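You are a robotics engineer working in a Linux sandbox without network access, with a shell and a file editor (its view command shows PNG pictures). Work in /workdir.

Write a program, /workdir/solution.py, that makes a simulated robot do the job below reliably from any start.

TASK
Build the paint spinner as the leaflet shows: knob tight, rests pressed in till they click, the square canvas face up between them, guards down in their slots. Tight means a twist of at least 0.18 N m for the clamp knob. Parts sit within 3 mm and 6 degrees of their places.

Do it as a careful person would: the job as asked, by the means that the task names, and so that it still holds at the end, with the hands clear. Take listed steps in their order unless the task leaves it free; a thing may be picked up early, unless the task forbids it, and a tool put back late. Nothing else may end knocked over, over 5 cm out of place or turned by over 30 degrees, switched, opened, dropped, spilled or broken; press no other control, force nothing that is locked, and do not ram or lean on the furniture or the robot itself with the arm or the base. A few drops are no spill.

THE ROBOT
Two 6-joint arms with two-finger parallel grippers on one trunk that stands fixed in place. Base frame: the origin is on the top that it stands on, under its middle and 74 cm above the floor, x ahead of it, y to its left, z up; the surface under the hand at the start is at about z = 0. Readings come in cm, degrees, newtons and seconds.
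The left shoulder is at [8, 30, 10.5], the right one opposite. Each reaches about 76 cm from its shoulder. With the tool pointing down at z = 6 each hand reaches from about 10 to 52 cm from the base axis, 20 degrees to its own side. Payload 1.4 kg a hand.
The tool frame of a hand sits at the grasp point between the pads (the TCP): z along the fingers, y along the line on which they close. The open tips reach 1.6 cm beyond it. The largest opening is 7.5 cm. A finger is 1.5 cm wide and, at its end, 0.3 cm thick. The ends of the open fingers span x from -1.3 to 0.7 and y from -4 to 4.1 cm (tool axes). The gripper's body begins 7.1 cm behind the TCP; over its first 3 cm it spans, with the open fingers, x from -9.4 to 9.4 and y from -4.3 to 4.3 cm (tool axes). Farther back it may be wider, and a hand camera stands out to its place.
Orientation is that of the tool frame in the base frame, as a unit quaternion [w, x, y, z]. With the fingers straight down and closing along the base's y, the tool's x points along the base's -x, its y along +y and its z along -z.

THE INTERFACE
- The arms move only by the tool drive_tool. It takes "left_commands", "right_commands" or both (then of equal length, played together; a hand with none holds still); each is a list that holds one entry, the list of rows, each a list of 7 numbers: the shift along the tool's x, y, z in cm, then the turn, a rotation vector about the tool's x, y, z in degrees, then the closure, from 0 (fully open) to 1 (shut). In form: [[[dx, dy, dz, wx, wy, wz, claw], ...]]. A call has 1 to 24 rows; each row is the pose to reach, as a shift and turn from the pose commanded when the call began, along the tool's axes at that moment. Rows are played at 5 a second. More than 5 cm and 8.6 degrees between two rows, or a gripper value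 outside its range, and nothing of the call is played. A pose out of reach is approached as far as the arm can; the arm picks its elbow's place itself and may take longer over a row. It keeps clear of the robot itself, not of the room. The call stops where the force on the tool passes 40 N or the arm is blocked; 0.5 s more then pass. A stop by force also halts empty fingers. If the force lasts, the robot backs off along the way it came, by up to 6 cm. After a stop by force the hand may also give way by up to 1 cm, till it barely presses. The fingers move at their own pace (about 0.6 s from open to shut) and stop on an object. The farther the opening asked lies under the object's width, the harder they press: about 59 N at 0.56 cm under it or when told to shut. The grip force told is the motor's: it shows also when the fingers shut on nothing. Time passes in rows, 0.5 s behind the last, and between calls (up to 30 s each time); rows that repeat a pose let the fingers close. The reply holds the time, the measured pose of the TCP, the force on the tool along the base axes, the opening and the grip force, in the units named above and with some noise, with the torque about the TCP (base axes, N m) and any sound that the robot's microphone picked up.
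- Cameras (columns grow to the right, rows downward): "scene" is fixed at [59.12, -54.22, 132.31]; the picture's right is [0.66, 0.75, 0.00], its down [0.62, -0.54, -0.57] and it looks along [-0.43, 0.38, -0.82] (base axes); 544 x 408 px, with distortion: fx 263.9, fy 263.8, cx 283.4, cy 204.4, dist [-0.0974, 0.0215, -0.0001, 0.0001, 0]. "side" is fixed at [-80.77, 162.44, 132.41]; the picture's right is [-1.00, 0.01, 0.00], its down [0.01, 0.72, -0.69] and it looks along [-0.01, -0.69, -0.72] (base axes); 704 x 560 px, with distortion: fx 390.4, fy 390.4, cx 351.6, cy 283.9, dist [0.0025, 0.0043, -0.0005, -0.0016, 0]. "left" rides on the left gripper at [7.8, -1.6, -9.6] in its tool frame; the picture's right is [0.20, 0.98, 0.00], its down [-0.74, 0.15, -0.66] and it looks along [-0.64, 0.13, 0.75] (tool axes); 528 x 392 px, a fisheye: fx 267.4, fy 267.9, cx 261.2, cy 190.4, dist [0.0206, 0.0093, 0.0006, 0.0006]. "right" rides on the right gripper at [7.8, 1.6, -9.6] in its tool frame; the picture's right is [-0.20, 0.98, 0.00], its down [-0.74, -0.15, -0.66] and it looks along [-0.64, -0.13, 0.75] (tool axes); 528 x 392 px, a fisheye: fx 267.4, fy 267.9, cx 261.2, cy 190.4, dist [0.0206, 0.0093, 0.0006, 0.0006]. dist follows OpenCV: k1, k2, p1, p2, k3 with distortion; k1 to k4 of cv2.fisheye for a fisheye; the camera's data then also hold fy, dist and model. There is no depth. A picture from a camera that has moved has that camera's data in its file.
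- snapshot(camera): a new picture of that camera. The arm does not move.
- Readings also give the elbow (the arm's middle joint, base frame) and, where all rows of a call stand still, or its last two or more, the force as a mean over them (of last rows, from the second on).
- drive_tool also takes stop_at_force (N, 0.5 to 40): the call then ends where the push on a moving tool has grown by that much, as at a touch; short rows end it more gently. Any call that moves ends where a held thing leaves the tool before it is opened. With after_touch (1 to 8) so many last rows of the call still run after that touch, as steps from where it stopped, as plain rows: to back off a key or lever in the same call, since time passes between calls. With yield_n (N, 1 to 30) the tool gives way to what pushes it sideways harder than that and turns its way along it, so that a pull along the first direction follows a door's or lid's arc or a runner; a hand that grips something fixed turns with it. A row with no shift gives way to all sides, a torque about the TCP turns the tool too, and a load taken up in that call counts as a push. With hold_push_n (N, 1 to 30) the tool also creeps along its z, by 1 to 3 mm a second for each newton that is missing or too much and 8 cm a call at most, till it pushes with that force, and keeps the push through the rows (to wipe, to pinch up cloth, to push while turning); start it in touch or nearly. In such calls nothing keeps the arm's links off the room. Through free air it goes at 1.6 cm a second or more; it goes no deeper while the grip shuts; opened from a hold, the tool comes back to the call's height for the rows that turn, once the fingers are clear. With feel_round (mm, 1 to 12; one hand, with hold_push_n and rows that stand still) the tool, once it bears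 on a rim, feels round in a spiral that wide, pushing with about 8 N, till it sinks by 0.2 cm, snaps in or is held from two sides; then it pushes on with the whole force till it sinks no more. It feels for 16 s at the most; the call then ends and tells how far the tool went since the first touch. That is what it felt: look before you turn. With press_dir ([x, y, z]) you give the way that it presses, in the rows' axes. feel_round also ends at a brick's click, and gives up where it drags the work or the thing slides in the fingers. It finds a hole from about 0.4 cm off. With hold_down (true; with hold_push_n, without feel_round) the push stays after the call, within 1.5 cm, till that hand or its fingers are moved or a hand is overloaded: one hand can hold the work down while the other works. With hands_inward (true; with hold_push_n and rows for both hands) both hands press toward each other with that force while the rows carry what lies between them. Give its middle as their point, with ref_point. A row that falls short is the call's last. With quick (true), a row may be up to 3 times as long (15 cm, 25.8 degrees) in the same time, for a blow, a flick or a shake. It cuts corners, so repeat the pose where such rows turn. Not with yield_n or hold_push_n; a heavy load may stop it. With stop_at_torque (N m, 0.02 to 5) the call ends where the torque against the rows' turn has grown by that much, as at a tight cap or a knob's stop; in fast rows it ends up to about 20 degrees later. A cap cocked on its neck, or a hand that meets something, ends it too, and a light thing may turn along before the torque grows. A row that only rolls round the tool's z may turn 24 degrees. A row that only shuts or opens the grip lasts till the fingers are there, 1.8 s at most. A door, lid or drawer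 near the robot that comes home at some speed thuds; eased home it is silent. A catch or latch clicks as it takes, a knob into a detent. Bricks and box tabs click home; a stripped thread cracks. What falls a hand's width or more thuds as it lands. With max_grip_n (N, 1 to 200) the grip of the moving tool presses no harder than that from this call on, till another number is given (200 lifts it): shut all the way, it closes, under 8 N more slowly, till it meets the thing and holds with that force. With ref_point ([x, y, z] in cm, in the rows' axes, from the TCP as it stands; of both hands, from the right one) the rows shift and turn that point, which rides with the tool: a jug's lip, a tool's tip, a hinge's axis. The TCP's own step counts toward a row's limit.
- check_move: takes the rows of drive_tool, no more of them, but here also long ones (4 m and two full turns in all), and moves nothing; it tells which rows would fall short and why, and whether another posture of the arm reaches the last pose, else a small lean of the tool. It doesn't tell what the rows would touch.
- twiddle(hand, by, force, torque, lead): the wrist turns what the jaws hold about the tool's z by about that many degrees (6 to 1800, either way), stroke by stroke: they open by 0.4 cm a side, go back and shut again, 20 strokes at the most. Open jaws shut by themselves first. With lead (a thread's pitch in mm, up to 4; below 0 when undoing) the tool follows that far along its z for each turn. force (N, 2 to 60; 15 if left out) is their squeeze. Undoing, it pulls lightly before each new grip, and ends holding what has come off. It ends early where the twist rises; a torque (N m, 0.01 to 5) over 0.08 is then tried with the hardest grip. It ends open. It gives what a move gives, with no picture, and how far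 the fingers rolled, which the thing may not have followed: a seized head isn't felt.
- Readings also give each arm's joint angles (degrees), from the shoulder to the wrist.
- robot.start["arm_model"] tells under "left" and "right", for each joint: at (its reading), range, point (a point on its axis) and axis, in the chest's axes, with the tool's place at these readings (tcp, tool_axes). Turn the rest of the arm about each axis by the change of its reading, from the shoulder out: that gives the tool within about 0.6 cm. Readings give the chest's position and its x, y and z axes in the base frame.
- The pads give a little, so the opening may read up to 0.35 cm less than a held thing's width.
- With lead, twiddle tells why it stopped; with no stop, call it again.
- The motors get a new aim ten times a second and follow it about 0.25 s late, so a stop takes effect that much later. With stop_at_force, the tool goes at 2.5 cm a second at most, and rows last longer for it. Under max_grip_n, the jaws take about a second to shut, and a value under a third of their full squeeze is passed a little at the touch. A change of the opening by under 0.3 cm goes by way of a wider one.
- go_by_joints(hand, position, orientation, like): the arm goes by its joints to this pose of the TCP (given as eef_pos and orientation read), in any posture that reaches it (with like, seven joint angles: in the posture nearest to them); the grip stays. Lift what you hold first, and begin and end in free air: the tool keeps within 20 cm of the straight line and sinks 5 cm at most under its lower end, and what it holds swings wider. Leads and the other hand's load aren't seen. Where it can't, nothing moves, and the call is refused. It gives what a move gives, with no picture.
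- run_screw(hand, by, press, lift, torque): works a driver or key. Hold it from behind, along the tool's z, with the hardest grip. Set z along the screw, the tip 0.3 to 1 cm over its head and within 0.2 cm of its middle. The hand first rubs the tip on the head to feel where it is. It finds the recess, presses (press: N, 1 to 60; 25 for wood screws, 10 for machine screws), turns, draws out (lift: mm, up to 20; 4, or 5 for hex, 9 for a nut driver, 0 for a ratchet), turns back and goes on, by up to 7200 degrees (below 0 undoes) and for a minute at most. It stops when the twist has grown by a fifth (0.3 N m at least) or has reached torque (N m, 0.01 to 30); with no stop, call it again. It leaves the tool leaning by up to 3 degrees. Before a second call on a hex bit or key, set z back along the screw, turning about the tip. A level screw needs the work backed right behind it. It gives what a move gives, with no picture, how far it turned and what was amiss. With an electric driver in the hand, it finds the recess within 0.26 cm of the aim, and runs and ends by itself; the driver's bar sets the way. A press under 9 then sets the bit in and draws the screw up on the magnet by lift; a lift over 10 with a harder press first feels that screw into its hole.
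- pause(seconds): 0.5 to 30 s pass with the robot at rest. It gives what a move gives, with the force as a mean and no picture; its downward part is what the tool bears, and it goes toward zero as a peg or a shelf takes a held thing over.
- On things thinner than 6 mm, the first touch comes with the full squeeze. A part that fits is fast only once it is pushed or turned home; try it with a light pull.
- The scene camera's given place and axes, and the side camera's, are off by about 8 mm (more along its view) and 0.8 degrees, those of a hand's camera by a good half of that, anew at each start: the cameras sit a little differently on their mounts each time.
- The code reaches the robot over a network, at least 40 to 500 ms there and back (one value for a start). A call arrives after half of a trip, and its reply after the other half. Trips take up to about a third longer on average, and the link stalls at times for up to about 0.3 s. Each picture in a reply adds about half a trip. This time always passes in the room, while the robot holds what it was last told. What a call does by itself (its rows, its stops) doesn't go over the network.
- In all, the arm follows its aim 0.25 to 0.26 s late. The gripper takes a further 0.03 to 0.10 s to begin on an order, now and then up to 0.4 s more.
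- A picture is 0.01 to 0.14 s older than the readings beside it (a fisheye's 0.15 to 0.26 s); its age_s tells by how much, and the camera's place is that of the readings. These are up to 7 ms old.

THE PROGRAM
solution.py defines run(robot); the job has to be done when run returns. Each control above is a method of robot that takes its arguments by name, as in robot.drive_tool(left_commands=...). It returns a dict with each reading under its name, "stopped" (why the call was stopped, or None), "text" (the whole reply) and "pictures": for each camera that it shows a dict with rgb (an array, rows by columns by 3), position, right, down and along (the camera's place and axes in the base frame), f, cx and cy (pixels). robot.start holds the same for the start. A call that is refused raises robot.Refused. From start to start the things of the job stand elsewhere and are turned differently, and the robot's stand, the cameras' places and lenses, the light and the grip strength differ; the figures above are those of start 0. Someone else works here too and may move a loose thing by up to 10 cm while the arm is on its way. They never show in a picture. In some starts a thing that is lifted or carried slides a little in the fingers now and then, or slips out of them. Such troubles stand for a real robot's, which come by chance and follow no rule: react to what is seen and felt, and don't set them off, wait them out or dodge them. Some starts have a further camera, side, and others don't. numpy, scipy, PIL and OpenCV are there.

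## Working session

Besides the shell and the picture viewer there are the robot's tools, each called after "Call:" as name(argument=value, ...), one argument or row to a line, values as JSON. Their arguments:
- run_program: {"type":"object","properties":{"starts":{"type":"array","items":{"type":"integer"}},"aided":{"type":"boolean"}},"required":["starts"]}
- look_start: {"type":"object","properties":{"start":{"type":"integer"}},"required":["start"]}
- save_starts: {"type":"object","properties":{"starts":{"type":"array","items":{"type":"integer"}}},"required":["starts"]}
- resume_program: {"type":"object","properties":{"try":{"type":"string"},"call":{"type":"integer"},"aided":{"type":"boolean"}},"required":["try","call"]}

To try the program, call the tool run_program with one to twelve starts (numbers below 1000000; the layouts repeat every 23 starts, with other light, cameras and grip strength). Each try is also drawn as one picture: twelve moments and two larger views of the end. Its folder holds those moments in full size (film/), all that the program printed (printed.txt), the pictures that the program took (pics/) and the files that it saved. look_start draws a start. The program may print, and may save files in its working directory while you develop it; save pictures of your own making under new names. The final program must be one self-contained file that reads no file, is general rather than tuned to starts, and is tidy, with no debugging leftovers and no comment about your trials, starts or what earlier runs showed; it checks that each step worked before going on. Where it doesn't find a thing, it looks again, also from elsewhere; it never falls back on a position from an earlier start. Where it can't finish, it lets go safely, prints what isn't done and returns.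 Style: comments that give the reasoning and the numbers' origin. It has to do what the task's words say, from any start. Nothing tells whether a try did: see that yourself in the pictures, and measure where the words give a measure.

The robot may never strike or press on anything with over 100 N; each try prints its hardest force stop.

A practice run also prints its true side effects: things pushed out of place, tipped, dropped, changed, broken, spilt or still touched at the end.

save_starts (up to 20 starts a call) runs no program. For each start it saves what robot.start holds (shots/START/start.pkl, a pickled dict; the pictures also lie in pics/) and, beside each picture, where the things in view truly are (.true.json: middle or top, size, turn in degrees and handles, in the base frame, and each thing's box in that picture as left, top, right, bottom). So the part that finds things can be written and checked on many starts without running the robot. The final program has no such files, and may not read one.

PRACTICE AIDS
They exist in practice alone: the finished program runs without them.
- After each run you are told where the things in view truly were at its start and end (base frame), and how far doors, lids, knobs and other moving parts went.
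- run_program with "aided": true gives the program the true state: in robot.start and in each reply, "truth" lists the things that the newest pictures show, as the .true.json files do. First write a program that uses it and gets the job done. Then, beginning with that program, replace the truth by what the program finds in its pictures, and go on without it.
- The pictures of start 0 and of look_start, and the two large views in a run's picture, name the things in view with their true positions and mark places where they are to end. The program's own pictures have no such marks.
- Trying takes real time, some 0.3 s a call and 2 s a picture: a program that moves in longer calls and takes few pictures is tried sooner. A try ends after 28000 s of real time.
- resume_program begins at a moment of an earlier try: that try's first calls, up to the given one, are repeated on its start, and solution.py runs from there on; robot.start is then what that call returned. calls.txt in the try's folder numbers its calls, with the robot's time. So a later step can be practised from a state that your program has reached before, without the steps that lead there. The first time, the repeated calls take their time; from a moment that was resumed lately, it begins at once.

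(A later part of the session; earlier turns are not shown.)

```bash
cd /workdir && cat dev/src/60_hands.py
```

```text
# ---------------------------------------------------------------- handling

# The last 2.8 cm of a finger's gripping face, as points (x, z) of the tool frame.
PAD = grid(np.arange(-3, 0.56, 0.05), np.arange(-1.2, 1.61, 0.05))
PAD = PAD[PAD[:, 0] > -0.72 - 0.89 * (1.4 - PAD[:, 1]).clip(0)]
# How far the fingers reach down a part's sides: to 1.5 mm and more above its underside.
BITE = {BEARING: 0.66, SPACER: 1.1, HUB: 1.9, BLACK_ARM: 0.95, ORANGE_ARM: 0.95, KNOB: 1.4, REST: 1.25, GUARD: 2.6}
# From how far the hand comes in, and goes out, along its fingers.
APPROACH = {CANVAS: 4.6, GUARD: 4.0}
# The height of the point that meets the pin or the hole first.
MOUTH = {ORANGE_ARM: 0.6, REST: -0.9}


def symmetries(kind):
    return turn(2, np.arange(0, 360, 15 if kind.is_round else 360 / kind.turns))


def close_up(kind):
    return {GUARD: GUARD_FACE, HUB: HUB_BODY}.get(kind, kind)


def grip_width(kind):
    return kind.size[2 if kind is CANVAS else 1]


def side_grasps(kind, cants=(0,)):
    """Tool poses that grip a part across its y axis, and what speaks against each. The tool may
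    lean about that axis, since the wrist's stop rules out an upright tool far from the shoulder.
    Beside something tall it may also be canted sideways; the part then tips as the fingers shut."""
    options = []
    # An arm is held beside its notch, where the other arm is to lie, best with the notch in view.
    places = {0: 0} if kind.is_round else {3: 0, 4.5: 0.4, 6.2: 1, 7.5: 2, -3.4: 1.5, -5.5: 2, -7.4: 3}
    if kind is GUARD:
        places = {x: (x / 7) ** 2 for x in np.arange(-9.6, 9.7, 1.6)}
    for lean in range(-84, 91, 6):
        tool = hand_down(0, lean)
        pad = PAD @ tool[:3, [0, 2]].T
        low = pad[:, 2].min()
        offset = [-pad[pad[:, 2] < low + BITE[kind], 0].mean(), 0, kind.size[2] - BITE[kind] - low]
        if kind.is_round and not -36 <= lean <= 48:
            offset = kind.middle - place(tool, [-0.15, 0, 1.6 - 0.22 * kind.size[0]])
        options += [(shift([x, 0, 0]) @ shift(offset) @ tool, cost + ((lean - 6) / (45 if kind is GUARD else 22)) ** 2)
                    for x, cost in places.items()]
    tools, costs = map(np.array, zip(*options))
    raised = [shift(abs(cant) / 130 * kind.size[1] * UP) @ tools for cant in cants]
    canted = [shift(kind.middle) @ turn(0, cant) @ shift(-kind.middle) @ each for cant, each in zip(cants, raised)]
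    return np.vstack(canted), np.vstack(raised), np.vstack(raised), np.ravel([costs + abs(cant) / 4 for cant in cants])


def canvas_grasps():
    """The canvas is wider than the hand opens, so it is gripped by its thickness, beside the middle
    of an edge, where a rest will be. Near the bench the hand has to dip; the canvas then tips by as
    much when the fingers shut. Where it has to dip over the rests too, the far edge is set down first."""
    options = []
    for side, (along, slant), roll, dip, last_dip in itertools.product(
            (-1, 1), [(4, -15), (4, 0), (4.2, 15), (4.6, 30), (5.1, 45)], (-90, 90), range(4, 25, 4), (0, 2.5, 5, 8)):
        at = upright([-5.1, side * along, 0.9], -side * slant)
        taking, holding, leaving = (at @ hand_down(0, 90 - d) @ turn(2, roll) @ shift([0.6, 0, -0.3]) for d in (dip, 0, last_dip))
        rests = place(leaving @ inverse(holding) @ symmetries(CANVAS), [6.35, 0, 0])
        options.append((taking, holding, shift(-rests[:, 2].min() * UP) @ leaving, (dip / 12) ** 2 + (last_dip / 4) ** 2))
    return map(np.array, zip(*options))


class Seat:
    """Where a part may end: `places` in the frame of the bench under its `carrier` (a built-in thing, or else
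    the base), what speaks against each, and the `depth` that it slides down from where it first meets it."""

    def __init__(self, bench, carrier, places, depth, costs=0.0, is_final=True):
        self.bench, self.carrier, self.places, self.depth = bench, carrier, places.reshape(-1, 4, 4), depth
        self.costs, self.is_final = np.zeros(len(self.places)) + costs, is_final

    @property
    def frame(self):
        return flattened(self.carrier.pose) if self.carrier else self.bench.base


class Hold:
    """How a part is to be taken and where to, and then how it sits in the hand. `taking`, `holding` and
    `leaving` are the tool's poses relative to the part before the grip, in it and after it."""

    def __init__(self, arm, thing, source, grasp, opening, way_out, seat, spot, cost):
        self.arm, self.thing, self.kind, self.source = arm, thing, thing.kind, source
        self.taking, self.holding, self.leaving = grasp
        self.opening, self.way_out, self.seat, self.spot, self.cost = opening, way_out, seat, spot, cost
        self.in_tool = inverse(self.holding)
        self.in_camera = inverse(arm.mount()) @ self.in_tool
        self.mouth = MOUTH.get(self.kind, 0) * UP

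    @property
    def pose(self):
        return self.arm.tool() @ self.in_tool

    @property
    def solid(self):
        return Solid(self.pose @ shift(self.kind.middle), self.kind.size / 2 + 0.1)

    @property
    def goal(self):
        """The part's pose when the fingers are to open."""
        return self.seat.frame @ self.spot @ self.leaving @ inverse(self.holding)

    @property
    def height(self):
        return place(self.pose, self.mouth)[2] - place(self.goal, self.mouth)[2]

    def tool_at(self, height):
        return shift(height * UP) @ self.goal @ inverse(self.in_tool)


class Hands(Bench):
    """Takes parts up, carries them and brings them over their places."""

    def strain(self, arm, tools, opening, ignore=()):
        """What speaks against each series of tool poses: joints near their stops, things near the
        hand. At a series' first pose the fingertips may just touch the ground."""
        q = arm.joints_for(tools)
        # A straight arm has no reach to spare for corrections, so the elbow's stop is taken to be at 25 degrees.
        room = np.minimum(room_in_joints(q), np.nan_to_num(q[..., 2] - 25)).min(-1)
        costs, good = np.full(room.shape, np.inf), np.flatnonzero(room > 2)
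        for first in range(0, len(good), 200):
            some = good[first:first + 200]
            gaps = arm.clearance(q.reshape(room.size, -1, 6)[some], opening, NO_LOAD, ["clutter", *ignore],
                                 None if arm.other.is_busy else arm.other.parked)
            at_first, later = gaps[:, 0], gaps[:, 1:].min(1)
            costs.flat[some] = np.where(np.minimum(at_first + 0.15, later) > 0.05,
                                        3 * ramp(later, 0.7, 0) ** 2 + 4 * ramp(at_first, 0.05, -0.1), np.inf)
        return costs + 2 * ramp(room, 9, 2) ** 2 + (np.nan_to_num(q[..., 0, 4:] / [80, 200]) ** 2).sum(-1)

    def way_out(self, thing):
        """The shift that frees a part: straight up, or aslant from under an overhang."""
        if thing.kind is GUARD:
            return (POST_TOP if thing.is_built_in else 5) * UP
        balls, lift = thing.kind.balls(), 3.0
        ways = np.array([UP] + [hand_down(0, 180 - slant, yaw)[:3, 2] for slant, yaw in grid([30, 55], range(0, 360, 30))])
        points = place(thing.pose, balls[:, :3]) + ways[:, None, None] * lift * np.array([0.55, 0.8, 1])[:, None, None]
        gaps = np.min([solid.distance(points) - balls[:, 3] for name, solid in self.solids.items()
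                       if not name.startswith((thing.name, "clutter", "stand"))], 0).min((1, 2))
        return lift * ways[0 if gaps[0] > 0.35 else gaps.argmax()]

    def plan_hold(self, thing, seat, arms=None, cants=(0,)):
        """The best way to take a thing so that the same hand can lower it into its seat, or None."""
        kind, best, back = thing.kind, None, shift(-APPROACH.get(thing.kind, 3.0) / 2 * UP)
        taking, holding, leaving, costs = canvas_grasps() if kind is CANVAS else side_grasps(kind, cants)
        sources = thing.pose @ symmetries(kind)
        if kind.reversible and tilt(thing.pose) > 60:
            sources = np.vstack([sources, kind.turned_over(sources)])
        width, way_out = grip_width(kind), self.way_out(thing)
        for arm in arms or (self.right, self.left):
            at = seat.frame @ seat.places[:, None] @ leaving
            series = [at, shift(0.6 * UP) @ at, at @ back @ back, shift((seat.depth + 2.5) * UP) @ at]
            placing = self.strain(arm, np.stack(series, 2), width + 1, [thing.name]) + seat.costs[:, None]
            # The right hand does the work where it can, so that the left one is free to watch.
            later = placing.min(0) + costs * (1 if seat.is_final else 0.15) + (arm is self.left and kind is not GUARD)
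            usable = np.flatnonzero(later < min(later.min() + 9, best.cost if best else np.inf))
            for spare, cost in ((2.2, 0), (1.1, 0.6), (0.6, 2)) if len(usable) else ():
                if best and best.cost < later.min() + cost:
                    break
                at = sources[:, None] @ taking[usable]
                series = [at, shift(0.6 * UP * (kind is not CANVAS)) @ at, at @ back, at @ back @ back]
                total = self.strain(arm, np.stack(series, 2), width + spare) + later[usable] + cost
                for tool in thing.bad_grasps:
                    total += 5 * ramp(norm((at - tool)[..., :3, :3]).max(-1), 0.7, 0.2)
                top, eyes = place(thing.pose, 2 * kind.middle), (at @ arm.mount())[..., :3, 3]
                total += 2 * np.any([solid.hides(top, eyes) for solid in self.screens(thing.name)], 0)
                good = np.isfinite(total)
                lifted = shift(np.outer([0, 0.2, 0.6, 1], way_out)) @ at[good][:, None]
                total[good] += 0.5 * self.strain(arm, lifted, width - 0.3, [thing.name])
                i, j = np.unravel_index(total.argmin(), total.shape)
                if total[i, j] < (best.cost if best else np.inf):
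                    k = usable[j]
                    best = Hold(arm, thing, sources[i], (taking[k], holding[k], leaving[k]), width + spare, way_out,
                                seat, seat.places[placing[:, k].argmin()], total[i, j])
        return best

    def sight_loose(self, hold, reach):
        """Where the part lies as this hand's camera sees it, which cancels the errors of the hand's pose.
        One that something hides is taken to lie where it was last seen."""
        kind, view, screens = close_up(hold.kind), hold.arm.look(), self.screens(hold.thing.name)
        traced = trace(kind, hold.source, view, 1, screens)
        if traced is None or traced[-1] < 0.25 * kind.is_round:
            return
        slant = 0.02 if tilt(hold.source) < 5 else 2
        spread = [0.5, 0.5, 0.15 if slant < 1 else 0.5, slant + (kind is GUARD_FACE), slant, 0.01 if kind.is_round else 3]
        starts = np.vstack([around(hold.source, reach)] + [along(hold.source, 0.6)] * (kind is GUARD_FACE))
        pose, score = best_of(kind, starts, [view], spread, screens, 0.62 if kind is GUARD_FACE else 0.8)
        # One picture tells little of the distance, so the part is slid along the line of sight to its known height.
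        sight = place(pose, kind.middle) - view.eye
        if slant > 1:
            pose = shift(sight * (place(hold.source, kind.middle) - view.eye - sight)[2] / sight[2]) @ pose
        note('sight', kind.name, score, pose[:3, 3] - hold.source[:3, 3])
        if score < (0.36 if kind is HUB_BODY else 0.28):
            raise Lost(f"the {kind.name} is no longer where it was")
        hold.source = pose

    def take(self, hold):
        arm, kind, width = hold.arm, hold.kind, grip_width(hold.kind)
        tool = hold.source @ hold.taking
        arm.travel(arm.joints_for(tool @ shift(-APPROACH.get(kind, 3.0) * UP)), hold.opening, 3, [arm.joints_for(tool)])
        arm.accept_position()
        self.sight_loose(hold, 0.5)
        for _ in range(3):
            tool = hold.source @ hold.taking
            arm.straight(tool, 0.7, 3)
            arm.settle(tool, UP, 0.1, 2)
            self.sight_loose(hold, 0.25)
            miss = place(inverse(hold.source) @ arm.tool(), UP) - place(hold.taking, UP)
            if norm(miss * [0.4 if kind is GUARD else 1, 1, 1]) < 0.25:
                break
        found = inverse(hold.source) @ arm.tool()
        if kind is CANVAS:
            arm.straight(shift(-8 * tool[2, 2] * UP) @ arm.tool(arm.aim), 0.4, 2, 0, max_grip_n=10)
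        if abs(arm.grip(0, 50) - width + 0.1) > 0.4:
            raise Lost(f"the fingers shut to {arm.width} cm on the {kind.name}")
        # The pads centre the part and square it between them; along them it stays as it was found.
        off = untwist(inverse(hold.taking) @ found) * [1, 0, 1, 0, 1, 0]
        hold.in_tool = inverse(hold.holding @ twist(off))
        hold.in_camera = inverse(arm.mount()) @ hold.in_tool
        note('gripped', arm.width, off)
        self.put(hold.thing, None)
        hold.thing.is_built_in = False
        balls = kind.balls()
        arm.load = np.c_[place(hold.in_tool, balls[:, :3]), balls[:, 3]]
        arm.straight(shift(hold.way_out) @ arm.tool(arm.aim), 0.8, 1)
        self.check_grip(hold)

    @staticmethod
    def check_grip(hold):
        if abs(hold.arm.width - grip_width(hold.kind) + 0.1) > min(0.4, grip_width(hold.kind) / 2):
            raise Lost(f"the {hold.kind.name} has slipped from the fingers")

    def look_at_base(self, arm, screens=()):
        """A picture from this hand and one from the other."""
        return [self.anchored(each.look(), screens) for each in (arm, arm.other)]

    def anchored(self, view, screens=()):
        """Sets a picture's camera pose right by the marks on the tray or, where they are hidden, by the posts."""
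        sighting = sight_base(view, self.base)
        if not sighting:
            guess = guess_base(view)
            sighting = guess is not None and sight_base(view, flattened(guess), (1, 0.5), 7)
        if sighting:
            seen, doubt, is_firm = view.pose @ sighting.seen, 0.04, sighting.marks >= 7
        else:
            screens = [*screens, *self.screens(("post", "rim")), view.arm.other]
            shown = (trace(POSTS, self.base, view, 1, screens) or [0])[-1]
            seen, score = best_of(POSTS, around(self.base, 0.8), [view], [0.25, 0.25, 0.15, 0.2, 0.2, 0.4], screens,
                                  0.55 if shown > 0.3 else -1)
            doubt, is_firm = 0.08, shown > 0.4 and score > 0.6
            note('anchor posts', view.arm.hand, shown, score)
            if shown < 0.08 or score < 0.5:
                view.doubt = 0.22
                return view
        off = place(seen, MARK_POINTS) - place(self.base, MARK_POINTS)
        note('anchor', view.arm.hand, sighting.marks if sighting else 0, off.mean(0))
        if norm(off[:, :2]).max() > 0.9 and is_firm:
            self.move_base(seen)
        view.pose, view.doubt = self.base @ inverse(seen) @ view.pose, doubt
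        return view

    def post_watcher(self, hold, anew=False):
        """Puts the free hand where its camera sees the held part past the other hand, and from another side
        than that does or, `anew`, than it did itself. It should see the tray's marks or the posts as well."""
        arm, is_guard = hold.arm.other, hold.kind is GUARD
        points = place(shift(-UP) @ hold.pose, grid([-10.8, 10.8], [0], [-1, 1, 4, 8, 12]) if is_guard
                       else self.rng.permutation(hold.kind.balls())[:16, :3])
        middle, screens = points.mean(0), self.screens() + [hold.arm]
        q, cameras = self.camera_postures(arm, middle, 24, 50, width=1.1 if is_guard else 0.45)
        q, cameras = np.vstack([arm.q, q]), np.vstack([[arm.tool() @ arm.mount()], cameras])
        sights = cameras[:, :3, 3] - middle
        merit = (2 * self.would_show(arm, cameras, points, screens).mean(1) - norm(sights) / 40
                 - np.abs(q - arm.q).max(1) / 600 - 2 * ramp(hold.arm.gap_to(*arm.balls(q)), 8, 3))
        sights = unit(sights)
        if is_guard:
            posts = place(hold.goal, grid([-13, -9.9, 9.9, 13], [-1.8, 1.8], [3, 6.4]))
            merit += (1.5 * ramp(np.abs(sights @ hold.goal[:3, 1]), 0.1, 0.45)
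                      + 2 * self.would_show(arm, cameras, posts, screens).mean(1))
        else:
            marks = place(self.base, MARK_POINTS)
            sharp = ramp(self.sharpness(self.narrow_view[arm], cameras, marks), 2.5, 5)
            merit += (norm(np.cross(sights, unit((hold.arm.tool() @ hold.arm.mount())[:3, 3] - middle))) - 0.7 * sights[:, 2] ** 2
                      + 1.2 * (sharp * self.would_show(arm, cameras, marks, screens)).mean(1))
        merit[0] += 0.35
        merit -= anew * ramp(sights @ sights[0], 0.8, 1)
        if merit.argmax():
            arm.travel(q[merit.argmax()], 0.5, 3)

    def fit_built(self, thing, pose, views, screens, reach=0.45):
        """Fits a built-in part that may have shifted or turned a little from `pose`."""
        kind = close_up(thing.kind)
        screens = [*screens, *self.screens(kind.name), *(self.solids[other.name] for other in self.built(KNOB, REST)
                                                         if other is not thing)]
        spread = [0.25, 0.25, *([0.04, 0.3, 0.3] if " arm" in kind.name else [0.2, 1, 1]), 0.01 if kind.is_round else 5]
        return best_of(kind, around(pose, reach), views, spread, screens, 0.55 if reach else -1)

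    def sight_held(self, hold, views):
        """Measures how the part sits in the hand; views[0] is that hand's own."""
        kind, start = close_up(hold.kind), views[0].pose @ hold.in_camera
        screens = self.screens() + [hold.arm]
        if kind is GUARD_FACE:
            # A guard may have slid, or swung about the pads.
            pads = shift(place(inverse(hold.in_tool), 0 * UP))
            starts = along(start, 1.2)[:, None] @ pads @ turn(1, [0, -7, 7]) @ inverse(pads)
            pose, score = best_of(kind, starts.reshape(-1, 4, 4), views, [0.7, 0.25, 0.4, 0.7, 4, 0.7], screens, 0.62)
        else:
            across = np.abs(hold.in_tool[1, :3])
            spread = np.r_[0.25 - 0.12 * across, 1 + 3 * across] * [1, 1, 1, 1, 1, 0.01 if kind.is_round else 1]
            pose, score = fit_part(kind, start, views, spread, (8, 5, 3, 2, 1.5), screens)
        note('held', kind.name, score, untwist(inverse(start) @ pose), rel(self, pose), tell(hold.kind))
        hold.in_camera, hold.in_tool = inverse(views[0].pose) @ pose, inverse(hold.arm.tool()) @ pose
        return score

    def bring(self, hold, height):
        """Moves the held part through free air till its mouth is exactly over its place."""
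        hold.arm.straight(hold.tool_at(height), 0.7, 3)
        hold.arm.settle(hold.tool_at(height), place(hold.in_tool, hold.mouth), 0.05)

    def slide(self, hold, height, step=0.4, **options):
        """Takes the held part straight down or up."""
        arm = hold.arm
        tool = arm.tool(arm.aim)
        way = place(hold.goal, hold.mouth) + height * UP - place(tool @ hold.in_tool, hold.mouth)
        stopped = arm.straight(shift(way) @ tool, step, 2, **options)
        note('slide', height, rel(self, hold.pose), sense(arm), tell(hold.kind))
        return stopped

    def move_cross(self, move):
        """Notes that the cross has moved, with all that is on it."""
        for thing in self.built(BLACK_ARM, ORANGE_ARM, KNOB, REST, CANVAS):
            self.put(thing, move @ thing.pose)

    def spin(self, angle):
        axis = shift(self.built(ORANGE_ARM)[0].pose[:3, 3])
        self.move_cross(axis @ turn(2, angle) @ inverse(axis))

    def sight_cross(self, views, screens=()):
        """Follows the cross, which spins at a touch. The arm laid last shows best. The one under it
        lies square to it but for 2 degrees of play."""
        arms = self.built(ORANGE_ARM, BLACK_ARM) * (not self.built(CANVAS))
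        for upper in arms[:1]:
            best, best_score = upper.pose, 0.3
            for angle in sorted(range(-88, 89, 8), key=abs):
                pose, score = self.fit_built(upper, upper.pose @ turn(2, angle), views, screens, 0 if angle else 0.45)
                if score - abs(angle) / 600 > best_score and norm((pose - self.base)[:2, 3]) < 0.9:
                    best, best_score = pose, score
                if best_score > 0.7 or self.left.is_busy or self.right.is_busy:
                    break
            note('cross', best_score, rel(self, best), tell(upper.kind))
            self.move_cross(flattened(best) @ inverse(flattened(upper.pose)))
        for lower in arms[1:]:
            square = min(arms[0].pose @ turn(2, [90, 270]), key=lambda pose: np.abs(pose - lower.pose).sum())
            pose, score = self.fit_built(lower, square, views, screens, 0)
            off = untwist(inverse(square) @ pose)
            note('lower', score, rel(self, pose), tell(lower.kind))
            is_likely = score > 0.3 and norm(off[:2]) < 0.4 and abs(off[5]) < 3.5
            self.put(lower, shift(ARM_Z * UP) @ flattened(pose if is_likely else square))
        for rest in self.built(REST):
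            self.put(rest, min(self.holes(), key=lambda hole: norm(hole[2][:3, 3] - rest.middle))[2])

    def holes(self):
        """The four places for rests: the arm, the turn to its end, and the pose there with x pointing outward."""
        return [(thing, end, flattened(thing.pose) @ turn(2, end) @ shift([HOLE_AT, 0, KNOB_Z]))
                for thing in self.built(ORANGE_ARM, BLACK_ARM) for end in (0, 180)]

    def carry(self, hold):
        """Carries the part over its place and posts the other hand to watch."""
        arm = hold.arm
        arm.travel(arm.joints_for(hold.tool_at(hold.seat.depth + 2.5)), None, 2, [arm.joints_for(hold.tool_at(0))])
        self.check_grip(hold)
        arm.accept_position()
        if hold.seat.is_final and not arm.other.is_busy:
            self.post_watcher(hold)

    def aim(self, hold):
        """Measures where the held part is, and the cross if it goes there. A hand that holds the cross
        sees little, so the other then goes by its own picture alone, which shows both."""
        is_alone = hold.arm.other.is_busy
        views = [hold.arm.look()] if is_alone else self.look_at_base(hold.arm, [hold.solid])
        self.sight_held(hold, views)
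        if hold.seat.carrier and (is_alone or hold.height > hold.seat.depth + 1.3):
            self.sight_cross(views, [hold.arm, hold.solid])

    def hover(self, hold, gap=0.3):
        """Brings the part to `gap` over where it first meets its seat, measuring twice on the way."""
        for height in (1.8 * gap, gap):
            self.aim(hold)
            self.bring(hold, hold.seat.depth + height)

    @staticmethod
    def feel(hold):
        """Has a part that bears on a rim feel round for its way in. Returns whether it sank."""
        arm, before = hold.arm, hold.height
        down = -chain(arm.hand, arm.command)[-1][2, :3]
        arm.send(np.array([arm.command] * 2), hold_push_n=7, feel_round=4, press_dir=down.tolist())
        arm.forget_command()
        note('felt', hold.height - before, sense(arm), tell(hold.kind))
        return hold.height < before - 0.3

    def insert(self, hold):
        """Lowers the part into its seat. It first goes 5.5 mm in, which makes about 8 N if it bears on the rim
        instead. Arm and fingers give by more than their readings tell, so cameras and force judge which it is."""
        depth = hold.seat.depth
        for _ in range(4):
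            self.hover(hold)
            self.slide(hold, depth - 0.55)
            self.aim(hold)
            is_free = hold.height < depth - 0.3 and hold.arm.force[2] < 4.5
            for _ in range(3):
                if not (is_free or self.feel(hold) or hold.height < 0.25):
                    break
                self.slide(hold, -0.35, stop_at_force=12)
                if hold.height < 0.25:
                    return hold.arm.ease()
                is_free = False
            self.slide(hold, depth + 2, 0.7)
            hold.arm.accept_position()
        raise Trouble(f"the {hold.kind.name} does not go into its place")

    def set_down(self, hold):
        self.slide(hold, -0.25, 0.6, stop_at_force=10)
        hold.arm.ease()

    def let_go(self, hold):
        arm, kind = hold.arm, hold.kind
        arm.grip(grip_width(kind) + 1.2)
        arm.load = NO_LOAD
        self.put(hold.thing, hold.seat.frame @ hold.spot)
        arm.retreat(APPROACH.get(kind, 3.0))

    def put_back(self, hold):
        """Returns a part that is in the hand to where it was taken from."""
        hold.seat = Seat(self, None, inverse(self.base) @ hold.source, hold.way_out[2] - 2.5, is_final=False)
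        hold.spot, hold.leaving = hold.seat.places[0], hold.taking
        hold.arm.travel(hold.arm.joints_for(hold.tool_at(hold.way_out[2])), None, 2)
        self.bring(hold, hold.way_out[2] - 1)
        self.set_down(hold)
        self.let_go(hold)
```

```bash
cd /workdir && cat dev/src/70_build.py
```

```text
# ---------------------------------------------------------------- building

CANTS = (0, -7, 7, -14, 14)


class Builder(Hands):
    """The leaflet's steps."""

    def steps(self):
        bearing, spacer = BEARING.size[2], SPACER.size[2]
        on_pin = [("lower bearing", BEARING, SEAT_Z), ("spacer", SPACER, SEAT_Z + bearing),
                  ("upper bearing", BEARING, SEAT_Z + bearing + spacer), ("hub", HUB, HUB_Z)]
        return ([(name, functools.partial(self.plan_round, kind, z, PIN_TOP), self.insert) for name, kind, z in on_pin]
                + [("black arm", self.plan_black_arm, self.insert), ("orange arm", self.plan_orange_arm, self.insert),
                   # The knob slips 6 mm over the stud before its thread takes.
                   ("knob", functools.partial(self.plan_round, KNOB, STUD_TOP - 0.6, STUD_TOP), self.screw_on)]
                + [(f"rest {n}", self.plan_rest, self.press_in) for n in (1, 2, 3, 4)]
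                + [("canvas", self.plan_canvas, self.lay_canvas)]
                + [(f"guard {n}", self.plan_guard, self.slot_in) for n in (1, 2, 3, 4)])

    def install(self, plan, finish):
        """One step: takes a part, puts it in and looks whether it sits right. After a mishap it begins anew."""
        troubles, before = ["it does not stay in its place"], len(self.built(*KINDS))
        for _ in range(10):
            hold = None
            try:
                hold = plan()
                note('==', hold.thing.name, hold.arm.hand, hold.cost, hold.taking[:3, 2], hold.taking[:3, 3], hold.opening, rel(self, hold.goal))
                self.take(hold)
                self.carry(hold)
                (finish if hold.seat.is_final else self.set_down)(hold)
                self.let_go(hold)
                self.free_helper()
                if hold.seat.is_final:
                    self.confirm(hold)
            except Trouble as trouble:
                note('TROUBLE', repr(trouble))
                self.recover(hold, trouble)
                troubles.append(str(trouble))
                if not hold and troubles.count(str(trouble)) > 2:
                    break
            if len(self.built(*KINDS)) > before:
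                return
        raise Trouble(troubles[-1])

    def recover(self, hold, trouble):
        """Empties the hands, draws them back, and looks at what has become of the part."""
        self.free_helper()
        if not hold:
            return
        arm, is_lost = hold.arm, isinstance(trouble, Lost)
        if len(arm.load) and not is_lost:
            try:
                self.put_back(hold)
            except Trouble:
                is_lost = True
                with contextlib.suppress(Trouble):
                    self.check_grip(hold)
                    arm.straight(shift(-hold.pose[2, 3] * UP) @ arm.tool(arm.aim), 0.5, 1, stop_at_force=8)
        arm.load, last_held = NO_LOAD, arm.tool()[:3, 3]
        with contextlib.suppress(Trouble):
            arm.grip(min(hold.opening, arm.width + 1))
            arm.retreat(3.5)
            arm.retreat(0, 5)
        hold.thing.is_sure &= isinstance(trouble, OutOfReach)
        if is_lost:
            self.look_again(np.array([hold.source[:3, 3], last_held]))
        for thing in self.things:
            if thing.kind is hold.kind and norm(thing.pose[:3, 3] - hold.source[:3, 3]) < 1:
                thing.bad_grasps = hold.thing.bad_grasps + [hold.source @ hold.taking]

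    def confirm(self, hold):
        """A part counts as built in when the cameras find it in its place. If they don't at once, they look
        from elsewhere, and at last all round."""
        thing = hold.thing
        thing.is_built_in = True
        views = self.look_at_base(hold.arm)
        for _ in range(3):
            self.sight_cross(views, self.arms)
            home = thing.pose
            pose, score = self.fit_built(thing, home, views, self.arms)
            note('confirm', thing.name, score, rel(self, pose), tell(thing.kind))
            if score > 0.25 and norm((pose - home)[:3, 3]) < 0.6 and tilt(pose) < 4:
                return
            views = [self.anchored(view) for view in self.look_closely(thing, 2)]
        self.put(thing, None)
        self.look_again(np.array([thing.middle, hold.source[:3, 3]]))
        for found in self.loose(thing.kind):
            found.is_built_in = norm(found.middle - thing.middle) < 0.6

    def plan_way(self, thing, seat):
        """A hold that brings a thing into its seat or, where there is none, one that makes way for that."""
        def beside():
            return next((self.plan_move(other, other.pose) for kind in (BLACK_ARM, ORANGE_ARM) for other in self.loose(kind)
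                         if other is not thing and self.solids[other.name].distance(thing.middle) < 2), None)

        direct = functools.partial(self.plan_hold, thing, seat, None, CANTS)
        move = functools.partial(self.plan_move, thing, seat.frame @ seat.places[seat.costs.argmin()])
        # How near to itself the robot goes is known to half a cm. Asking for too much only makes it stop short.
        for caution, plan, bearable in ((0.3, lambda: self.plan_hold(thing, seat), 4), (0.3, direct, 12), (-0.1, direct, 12),
                                        (0.3, move, 16), (0.3, beside, 16), (-0.5, direct, 99), (-0.5, move, 99)):
            self.left.caution = self.right.caution = caution
            hold = plan()
            if hold and hold.cost < bearable:
                thing.is_sure = hold.thing.is_sure = hold.seat.is_final
                return hold
        raise Trouble(f"no hand can take the {thing.kind.name}")

    def plan_move(self, thing, like):
        """A hold that lays a thing on a free spot where it can be taken anew: an arm before the robot and turned
        `like` a given pose, a round part in the tray. The bench stops the hand from turning a part that lies on its
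        side by more than 70 degrees, but let go at a slant of up to 30 it rights itself. Or else it is left lying."""
        kind = thing.kind
        if kind.is_round:
            slants = (-90, -30, -20, 0, 20, 30, 90) if tilt(thing.pose) > 60 else (0,)
            x, y, yaw, slant = grid([-5.5, 0, 5.5], [-5.5, 0, 5.5], range(0, 360, 30), slants).T
            axes = (turn(2, yaw) @ turn(1, slant))[:, :3, 2]
            heights = [kind.resting([0, 0], axis, TRAY_Z) @ shift(kind.middle) for axis in axes]
            places = upright(place(self.base, np.c_[x, y, np.array(heights)[:, 2, 3]]), yaw) @ turn(1, slant) @ shift(-kind.middle)
            costs = np.abs(slant) / 18 + 2 * ramp(cdist(np.c_[x, y], MARKS[:, :2]).min(1), 4, 2)
        else:
            x, y, yaw = grid([17, 21, 25], range(-24, 13, 6), range(0, 360, 30)).T
            places = upright(np.c_[x, y, 0 * x], yaw)
            costs = np.abs(wrap(yaw - heading(like[:3, 0]), 180)) / 20
        gaps = np.min([solid.distance(place(places, kind.balls()[:, :3])).min(1) for name, solid in self.solids.items()
                       if not name.startswith(("bench", "tray", "clutter", thing.name))], 0)
        seat = Seat(self, None, inverse(self.base) @ places[gaps > 2], 1, (costs + 3 * ramp(gaps, 5, 2))[gaps > 2], False)
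        return self.plan_hold(thing, seat) or self.plan_hold(thing, seat, None, CANTS) if len(seat.places) else None

    # Bearings, spacer, hub and arms

    def plan_round(self, kind, z, top):
        return self.plan_way(self.find(kind), Seat(self, None, shift(z * UP) @ symmetries(kind), top - z))

    def plan_black_arm(self):
        """It may lie at any turn, so one is chosen at which the orange arm is easy to lay across it."""
        black, orange = self.find(BLACK_ARM), self.find(ORANGE_ARM)
        places = upright(ARM_Z * UP, np.arange(0, 360, 15))
        holds = [self.plan_hold(orange, Seat(self, None, spot @ turn(2, [90, 270]), 2)) for spot in places[:12]]
        costs = [hold.cost if hold else 8 for hold in holds]
        return self.plan_way(black, Seat(self, None, places, STUD_TOP - ARM_Z, costs * 2))

    def plan_orange_arm(self):
        seat = Seat(self, self.built(BLACK_ARM)[0], upright(ARM_Z * UP, [90, 270]), STUD_TOP - ARM_Z - MOUTH[ORANGE_ARM])
        return self.plan_way(self.find(ORANGE_ARM), seat)

    # The knob

    @staticmethod
    def can_turn_knob(arm, q):
        is_free = room_in_joints(q) > 3
        if is_free.any():
            is_free[is_free] = arm.clearance(q[is_free], 4.4, NO_LOAD, ("hub", "black", "orange", "knob", "other arm")) > 0.7
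        return is_free

    def knob_stroke(self, arm, knob, holdings):
        """The longest clockwise turn of the knob that the arm can make with any of these grips, as tool poses."""
        tools = knob @ turn(2, np.arange(355, -180, -5))[None] @ holdings[:, None]
        q = arm.joints_for(tools)
        is_free = self.can_turn_knob(arm, q)
        strokes = [(i, first, min(first + 34, run.stop)) for i, row in enumerate(is_free)
                   for (run,) in ndimage.find_objects(ndimage.label(row)[0]) for first in range(run.start, run.stop)]
        i, first, last = max(strokes, key=lambda s: s[2] - s[1] - np.ptp(q[s[0], s[1]:s[2], :5], axis=0).sum() / 40
                             - np.abs(q[s[0], s[1]:s[2], 5]).max() / 40)
        return tools[i, first:last]

    def block_cross(self, arm, sweep):
        """The hub spins freely, so the free hand's shut fingers go down between two arms of the cross.
        It leans far out, to stay clear of the other arm in all the postures of `sweep`."""
        draw, count = self.rng.uniform, 4000
        around = draw(-180, 180, count)
        tips = place(self.base @ turn(2, around), [7, 0, ARM_Z - 0.1])
        inward = heading(self.base[:3, 3] - tips)
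        tools = shift(tips) @ hand_down(draw(-180, 180, count), draw(30, 75, count), inward + draw(-50, 50, count)) @ shift(-1.5 * UP)
        series = np.stack([tools, tools @ shift(-2 * UP), tools @ shift(-5 * UP)], 1)
        q = arm.joints_for(series)
        good = np.flatnonzero(room_in_joints(q).min(1) > 3)[:400]
        gaps = arm.clearance(q[good], 0.1, ignore=["other arm"]).min(1)
        good, gaps = good[gaps > 0.6], gaps[gaps > 0.6]
        if not len(good):
            raise Trouble("the free hand cannot reach the cross")
        own, own_radii = arm.balls(q[good][:, ::2], 0.1)
        apart = np.min([arm.other.gap_to(own, own_radii, posture) for posture in sweep], (0, 2))
        best = (np.minimum(gaps, 1.5) + np.minimum(apart, 3) - np.abs(q[good, 0] - arm.q).max(1) / 300).argmax()
        note('block', len(good), gaps[best], apart[best], q[good[best], 0])
        arm.travel(q[good[best], 2], 0.1)
        arm.is_busy = True
        arm.straight(tools[good[best]], 1.2, 2)

    def free_helper(self):
        """The hand that has kept the cross still lets go of it."""
        for arm in self.arms:
            if arm.is_busy:
                arm.is_busy = False
                if arm.width > 1:
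                    arm.ease()
                    arm.grip(4.2)
                arm.retreat(4.5)

    def screw_on(self, hold):
        """Runs the knob down its 6.4 turns, stroke by stroke, and then twists it tight. Until it clamps the arms,
        only the friction of a 12 N push (8 mm too deep) keeps the hub from turning along."""
        self.insert(hold)
        arm, knob = hold.arm, upright(hold.pose[:3, 3])
        first = knob @ turn(2, -np.arange(0, 170, 5)) @ inverse(knob) @ arm.tool(arm.aim)
        first = first[:max(2, np.minimum.accumulate(self.can_turn_knob(arm, arm.joints_for(first))).sum())]
        stroke = self.knob_stroke(arm, knob, side_grasps(KNOB)[0][12:21])
        note('stroke', len(first), len(stroke), stroke[0][:3, 2], arm.joints_for(stroke[[0, -1]]))
        self.block_cross(arm.other, arm.joints_for(np.vstack([first[::3], stroke[::3], stroke[-1:]])))
        arm.load, turned, is_down = NO_LOAD, 0, False
        while turned < 4500:
            tools = shift(-min(PITCH * turned / 360, 0.8) * UP) @ (stroke if turned else first)
            if turned:
                self.regrip_knob(arm, tools)
            rows = arm.joints_for(shift(-0.8 * UP) @ tools)
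            turned += 5 * (len(tools) - 1)
            if is_down:
                # Friction puts the torque reading out by 0.1 N m, and part of the twist is lost under
                # the knob, so it is taken to 0.4 N m for the 0.18 that are asked.
                for row in rows[1:]:
                    arm.follow([row], 1, 0)
                    note(' twist', sense(arm), tell(KNOB, BLACK_ARM, HUB))
                    if abs(arm.torque[2]) > 0.4:
                        return arm.ease()
            else:
                # Near the end the strokes are slower, so that the stop does not come too late.
                stride = 3 if turned < 1900 else 2
                is_down = arm.follow(np.vstack([rows[1::stride], rows[-1]]), 0, 0, stop_at_torque=0.15, quick=True)
            note(' turned', turned, arm.tool()[2, 3], sense(arm), tell(KNOB, BLACK_ARM, HUB))
        raise Trouble("the knob does not come tight")

    def regrip_knob(self, arm, tools):
        """Takes the push off, opens, rolls back along a stroke and shuts again."""
        if arm.is_adrift:
            arm.ease()
            arm.grip(4.4)
            arm.retreat(2.5)
        else:
            arm.follow([arm.joints_for(shift(0.8 * UP) @ arm.tool(arm.aim))] * 3, 0, [0, 0, 4.4])
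        back = arm.joints_for(tools[::-1])
        back = back[np.abs(back[:, 5] - arm.aim[5]).argmin():]
        rows = np.vstack([back[1::3], back[-1], back[-1], back[-1]])
        arm.follow(rows, 0, np.r_[np.full(len(rows) - 1, 4.4), 0], quick=True, max_grip_n=30)

    def turn_cross(self, angle):
        """Turns the finished cross by its knob."""
        if not angle:
            return
        holdings = (symmetries(KNOB)[:, None] @ side_grasps(KNOB)[0][12:21]).reshape(-1, 1, 4, 4)
        arc = turn(2, np.linspace(0, angle, int(abs(angle) / 7) + 3))
        back = shift(-3 * UP)

        def knob():
            return upright([*self.built(ORANGE_ARM)[0].pose[:2, 3], KNOB_Z])

        costs = []
        for arm in self.arms:
            start, end = knob() @ holdings, knob() @ arc[-1] @ holdings
            costs.append(self.strain(arm, np.hstack([start, start @ back]), 4.8)
                         + self.strain(arm, np.hstack([knob() @ arc[::4] @ holdings, end, end @ back]), 4.8,
                                       ("black", "orange", "rest")))
        i, j = np.unravel_index(np.argmin(costs), np.shape(costs))
        if np.isinf(costs[i][j]):
            if abs(angle) < 30:
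                raise Trouble("no hand can turn the cross")
            return self.turn_cross(angle / 2) or self.turn_cross(angle / 2)
        arm = self.arms[i]
        self.grip_cross(arm, lambda: knob() @ holdings[j, 0], 15)
        arm.follow(arm.paced(arm.joints_for(knob() @ arc @ holdings[j, 0]), 2), 1)
        self.spin(angle)
        self.free_helper()

    def grip_cross(self, arm, tool, force):
        """Grips the cross at the pose that the function `tool` gives, after a last look at how it stands."""
        arm.travel(arm.joints_for(tool() @ shift(-3 * UP)), 4.8, 3, [arm.joints_for(tool())])
        arm.accept_position()
        planned = tool()
        self.sight_cross(self.look_at_base(arm), self.arms)
        if norm((tool() - planned)[:3, 3]) > 1.5:
            raise Trouble("the cross does not stand as it did")
        arm.is_busy = True
        arm.straight(tool(), 0.7, 2)
        arm.settle(tool(), UP, 0.12, 2)
        if not 2.2 < arm.grip(0, force) < 3.4:
            raise Trouble(f"the fingers shut to {arm.width} cm on the cross")
        note('cross gripped', arm.hand, sense(arm), tell(ORANGE_ARM))

    # The rests

    def has_rest(self, pose):
        return any(norm(rest.pose[:3, 3] - pose[:3, 3]) < 2 for rest in self.built(REST))

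    def steadying(self, number):
        """Tool poses that grip the cross at its hole of this number: by the rest there, or by the arm's end."""
        hole = self.holes()[number][2]
        sides = upright((0.1 if self.has_rest(hole) else -1.4) * UP, [[0], [180]])
        return (hole @ sides @ side_grasps(REST)[0][8:23]).reshape(-1, 4, 4)

    def plan_rest(self):
        """The cross spins at a touch, and the hub tips by 15 degrees on its bearings if one end is pushed down.
        So the cross is turned till one hand can hold the end opposite a free hole for the other."""
        rest, options, tried = self.find(REST), [], []
        for angle in range(-180, 180, 15):
            self.spin(angle)
            for helper, (number, (_, _, hole)) in itertools.product(self.arms, enumerate(self.holes())):
                away = hole[:3, 0] @ unit(hole[:3, 3] - helper.foot)
                if away > 0.2 and not self.has_rest(hole):
                    tools = self.steadying(number ^ 1)[:, None]
                    costs = self.strain(helper, tools @ shift(np.outer([0, -1.5, -3], UP)), 4.8) + 3 * tools[:, 0, 2, 2]
                    cost = costs.min() - 2 * away + bool(angle) + abs(angle) / 200 + norm(rest.middle - helper.other.foot) / 8
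                    options.append((cost, angle, number, costs.argmin(), helper))
            self.spin(-angle)
        for cost, angle, number, grasp, helper in sorted(options, key=lambda option: option[0]):
            if cost + 0.5 >= min([np.inf] + [option[0] for option in tried]):
                break
            self.spin(angle)
            present, helper.q, helper.is_busy = helper.q, helper.joints_for(self.steadying(number ^ 1)[grasp]), True
            hold = self.plan_hold(rest, self.rest_seat(number), [helper.other])
            helper.q, helper.is_busy = present, False
            self.spin(-angle)
            if hold:
                tried.append((cost + hold.cost, angle, number, grasp, hold))
        if not tried:
            raise Trouble("no hand can bring a rest to the cross")
        cost, angle, number, grasp, hold = min(tried, key=lambda option: option[0])
        note('steady', len(tried), cost, angle, number, grasp)
        self.turn_cross(angle)
        self.grip_cross(hold.arm.other, lambda: self.steadying(number ^ 1)[grasp], 50)
        return self.plan_hold(rest, hold.seat, [hold.arm]) or hold

    def rest_seat(self, number):
        carrier, end, _ = self.holes()[number]
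        return Seat(self, carrier, turn(2, end) @ shift([HOLE_AT, 0, KNOB_Z]) @ symmetries(REST), -MOUTH[REST])

    def bear_down(self, force):
        """Both hands push straight down with this force, at the same time."""
        rows = {}
        for arm in self.arms:
            goal = arm.aim + arm.droop + arm.pushing(-force * UP)
            rows.update(arm.rows(np.linspace(arm.command, goal, 5)[[1, 2, 3, 4, 4, 4]], [0] * 6))
        reply = self.robot.drive_tool(**rows)
        for arm in self.arms:
            arm.take_readings(reply)
            if reply["stopped"]:
                arm.forget_command()
        note('bear', force, *[(sense(arm), (arm.tool() - arm.tool(arm.aim))[:3, 3]) for arm in self.arms], tell(ORANGE_ARM, REST))

    def press_in(self, hold):
        """Feels the peg into its hole and presses till it clicks, while the other hand balances the cross."""
        arm = hold.arm
        arm.heard_click = False
        for _ in range(4):
            self.hover(hold)
            self.slide(hold, hold.seat.depth - 0.1)
            self.bear_down(7)
            is_in = arm.heard_click or self.feel(hold) or hold.height < 0.5
            for force in (13, 19, 25):
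                if is_in and not arm.heard_click:
                    self.bear_down(force)
            self.bear_down(0)
            if arm.heard_click:
                return arm.ease()
            self.slide(hold, hold.seat.depth + 2.5, 0.7)
            arm.accept_position()
        raise Trouble("the rest does not click")

    # Canvas and guards

    def plan_canvas(self):
        """The canvas is held by an edge with a nearly level hand, so the cross is turned to suit that hand."""
        canvas, options = self.find(CANVAS), []
        seat = Seat(self, self.built(ORANGE_ARM)[0], shift(CANVAS_Z * UP) @ symmetries(CANVAS), 1.2)
        for angle in range(-40, 50, 10):
            self.spin(angle)
            hold = self.plan_hold(canvas, seat)
            options.append((hold.cost + 0.3 * bool(angle) if hold else np.inf, angle))
            self.spin(-angle)
        note('canvas', options)
        self.turn_cross(min(options)[1])
        hold = self.plan_hold(canvas, seat)
        if not hold:
            raise Trouble("no hand can take the canvas")
        return hold

    def lay_canvas(self, hold):
        """The far edge goes down between the pins first. Then the hand sinks as it opens, and the canvas lies flat."""
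        arm = hold.arm
        self.hover(hold)
        self.slide(hold, -0.15)
        raised = place(hold.pose, hold.holding[:3, 3])[2] - hold.holding[2, 3] - CANVAS_Z
        arm.grip(grip_width(CANVAS) + 0.5)
        arm.straight(shift(-max(raised, 0.05) * UP) @ arm.tool(arm.aim), 0.25, 1)

    def plan_guard(self):
        """The wrists' stops leave few ways into the far slots, and guards in the stand or in other slots bar some.
        So the whole series of moves is searched, best first. A guard may go on from one slot to another,
        by another grip or the other hand."""
        self.find(GUARD)
        guards = [thing for thing in self.things if thing.kind is GUARD]
        slots = turn(2, [0, 90, 180, 270]) @ upright([SLOT_AT, 0, TRAY_Z], 90)
        places = np.array([*self.base @ slots, *(guard.pose for guard in guards)])
        start = tuple(int(np.argmax(norm((places - guard.pose)[:, :3, 3]) < 1.5)) for guard in guards)

        def arrange(state):
            for guard, number in zip(guards, state):
                guard.is_built_in = number < 4
                self.put(guard, places[number])

        queue, seen, first = [(0, start, None)], set(), None
        while queue:
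            cost, state, first = heapq.heappop(queue)
            if max(state) < 4:
                break
            if frozenset(state) not in seen:
                seen.add(frozenset(state))
                arrange(state)
                for i, slot in itertools.product(range(len(guards)), set(range(4)) - set(state)):
                    then = state[:i] + (slot,) + state[i + 1:]
                    seat = Seat(self, None, slots[slot] @ symmetries(GUARD), POST_TOP - TRAY_Z)
                    hold = frozenset(then) not in seen and self.plan_hold(guards[i], seat)
                    if hold:
                        heapq.heappush(queue, (cost + hold.cost + (3 if state[i] < 4 else -5), then, first or hold))
        arrange(start)
        note('guards', start, state, len(seen))
        if not first:
            raise Trouble("no hand can bring a guard to a free slot")
        return first

    @staticmethod
    def has_followed(hold, slack):
        """Whether both lower corners of a guard have gone down with the command. If one has not, the guard
        is circled on it. The wrist takes up half of those 9 mm, at under 3 N, which leaves the base standing."""
        arm, corners = hold.arm, place(hold.in_tool, grid([-10.8, 10.8], [0], [0]))
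        tool, radii = arm.tool(arm.aim), np.r_[np.linspace(0.3, 0.9, 17), 0.4, 0]

        def lag():
            note(' lag', place(arm.tool() - tool, corners)[:, 2], sense(arm), tell(GUARD))
            return place(arm.tool() - tool, corners)[:, 2].max()

        if lag() > slack:
            circles = place(turn(2, 45 * np.arange(len(radii))), [1, 0, 0]) * radii[:, None]
            arm.follow(arm.joints_for(shift(circles) @ tool), 1)
        return lag() < slack

    def slot_in(self, hold):
        """Lowers a guard by stages. If one end bore on its post, a long push would not end by force:
        the wrist would give way and the guard would swing down between the posts."""
        arm, depth = hold.arm, hold.seat.depth
        for attempt in range(6):
            self.hover(hold, 0.55)
            for deep in (0.6, 1.4, 3, depth - 0.2):
                if deep < 2:
                    self.slide(hold, depth - deep)
                else:
                    self.aim(hold)
                    if tilt(hold.pose) > 3.5:
                        break
                    arm.straight(hold.tool_at(depth - deep), 0.5, 2)
                if not self.has_followed(hold, 0.25 + 0.1 * deep):
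                    break
            else:
                return self.set_down(hold)
            arm.straight(shift((deep + 2) * UP) @ arm.tool(arm.aim), 0.7, 2)
            arm.accept_position()
            self.post_watcher(hold, attempt % 2)
        raise Trouble("the guard does not go into its slots")


def run(robot):
    builder = Builder(robot)
    steps = builder.steps()
    try:
        builder.survey()
        while steps:
            builder.install(*steps[0][1:])
            checkpoint('done ' + steps[0][0], builder)
            steps.pop(0)
    except (Trouble, robot.Refused) as trouble:
        print(f"Stopped: {trouble}. Not done: {', '.join(name for name, *_ in steps)}.")
    for arm in sorted(builder.arms, key=lambda arm: -arm.tool()[2, 3]):
        try:
            arm.park()
        except (Trouble, robot.Refused) as trouble:
            print(f"The {arm.hand} arm is not parked: {trouble}.")
```

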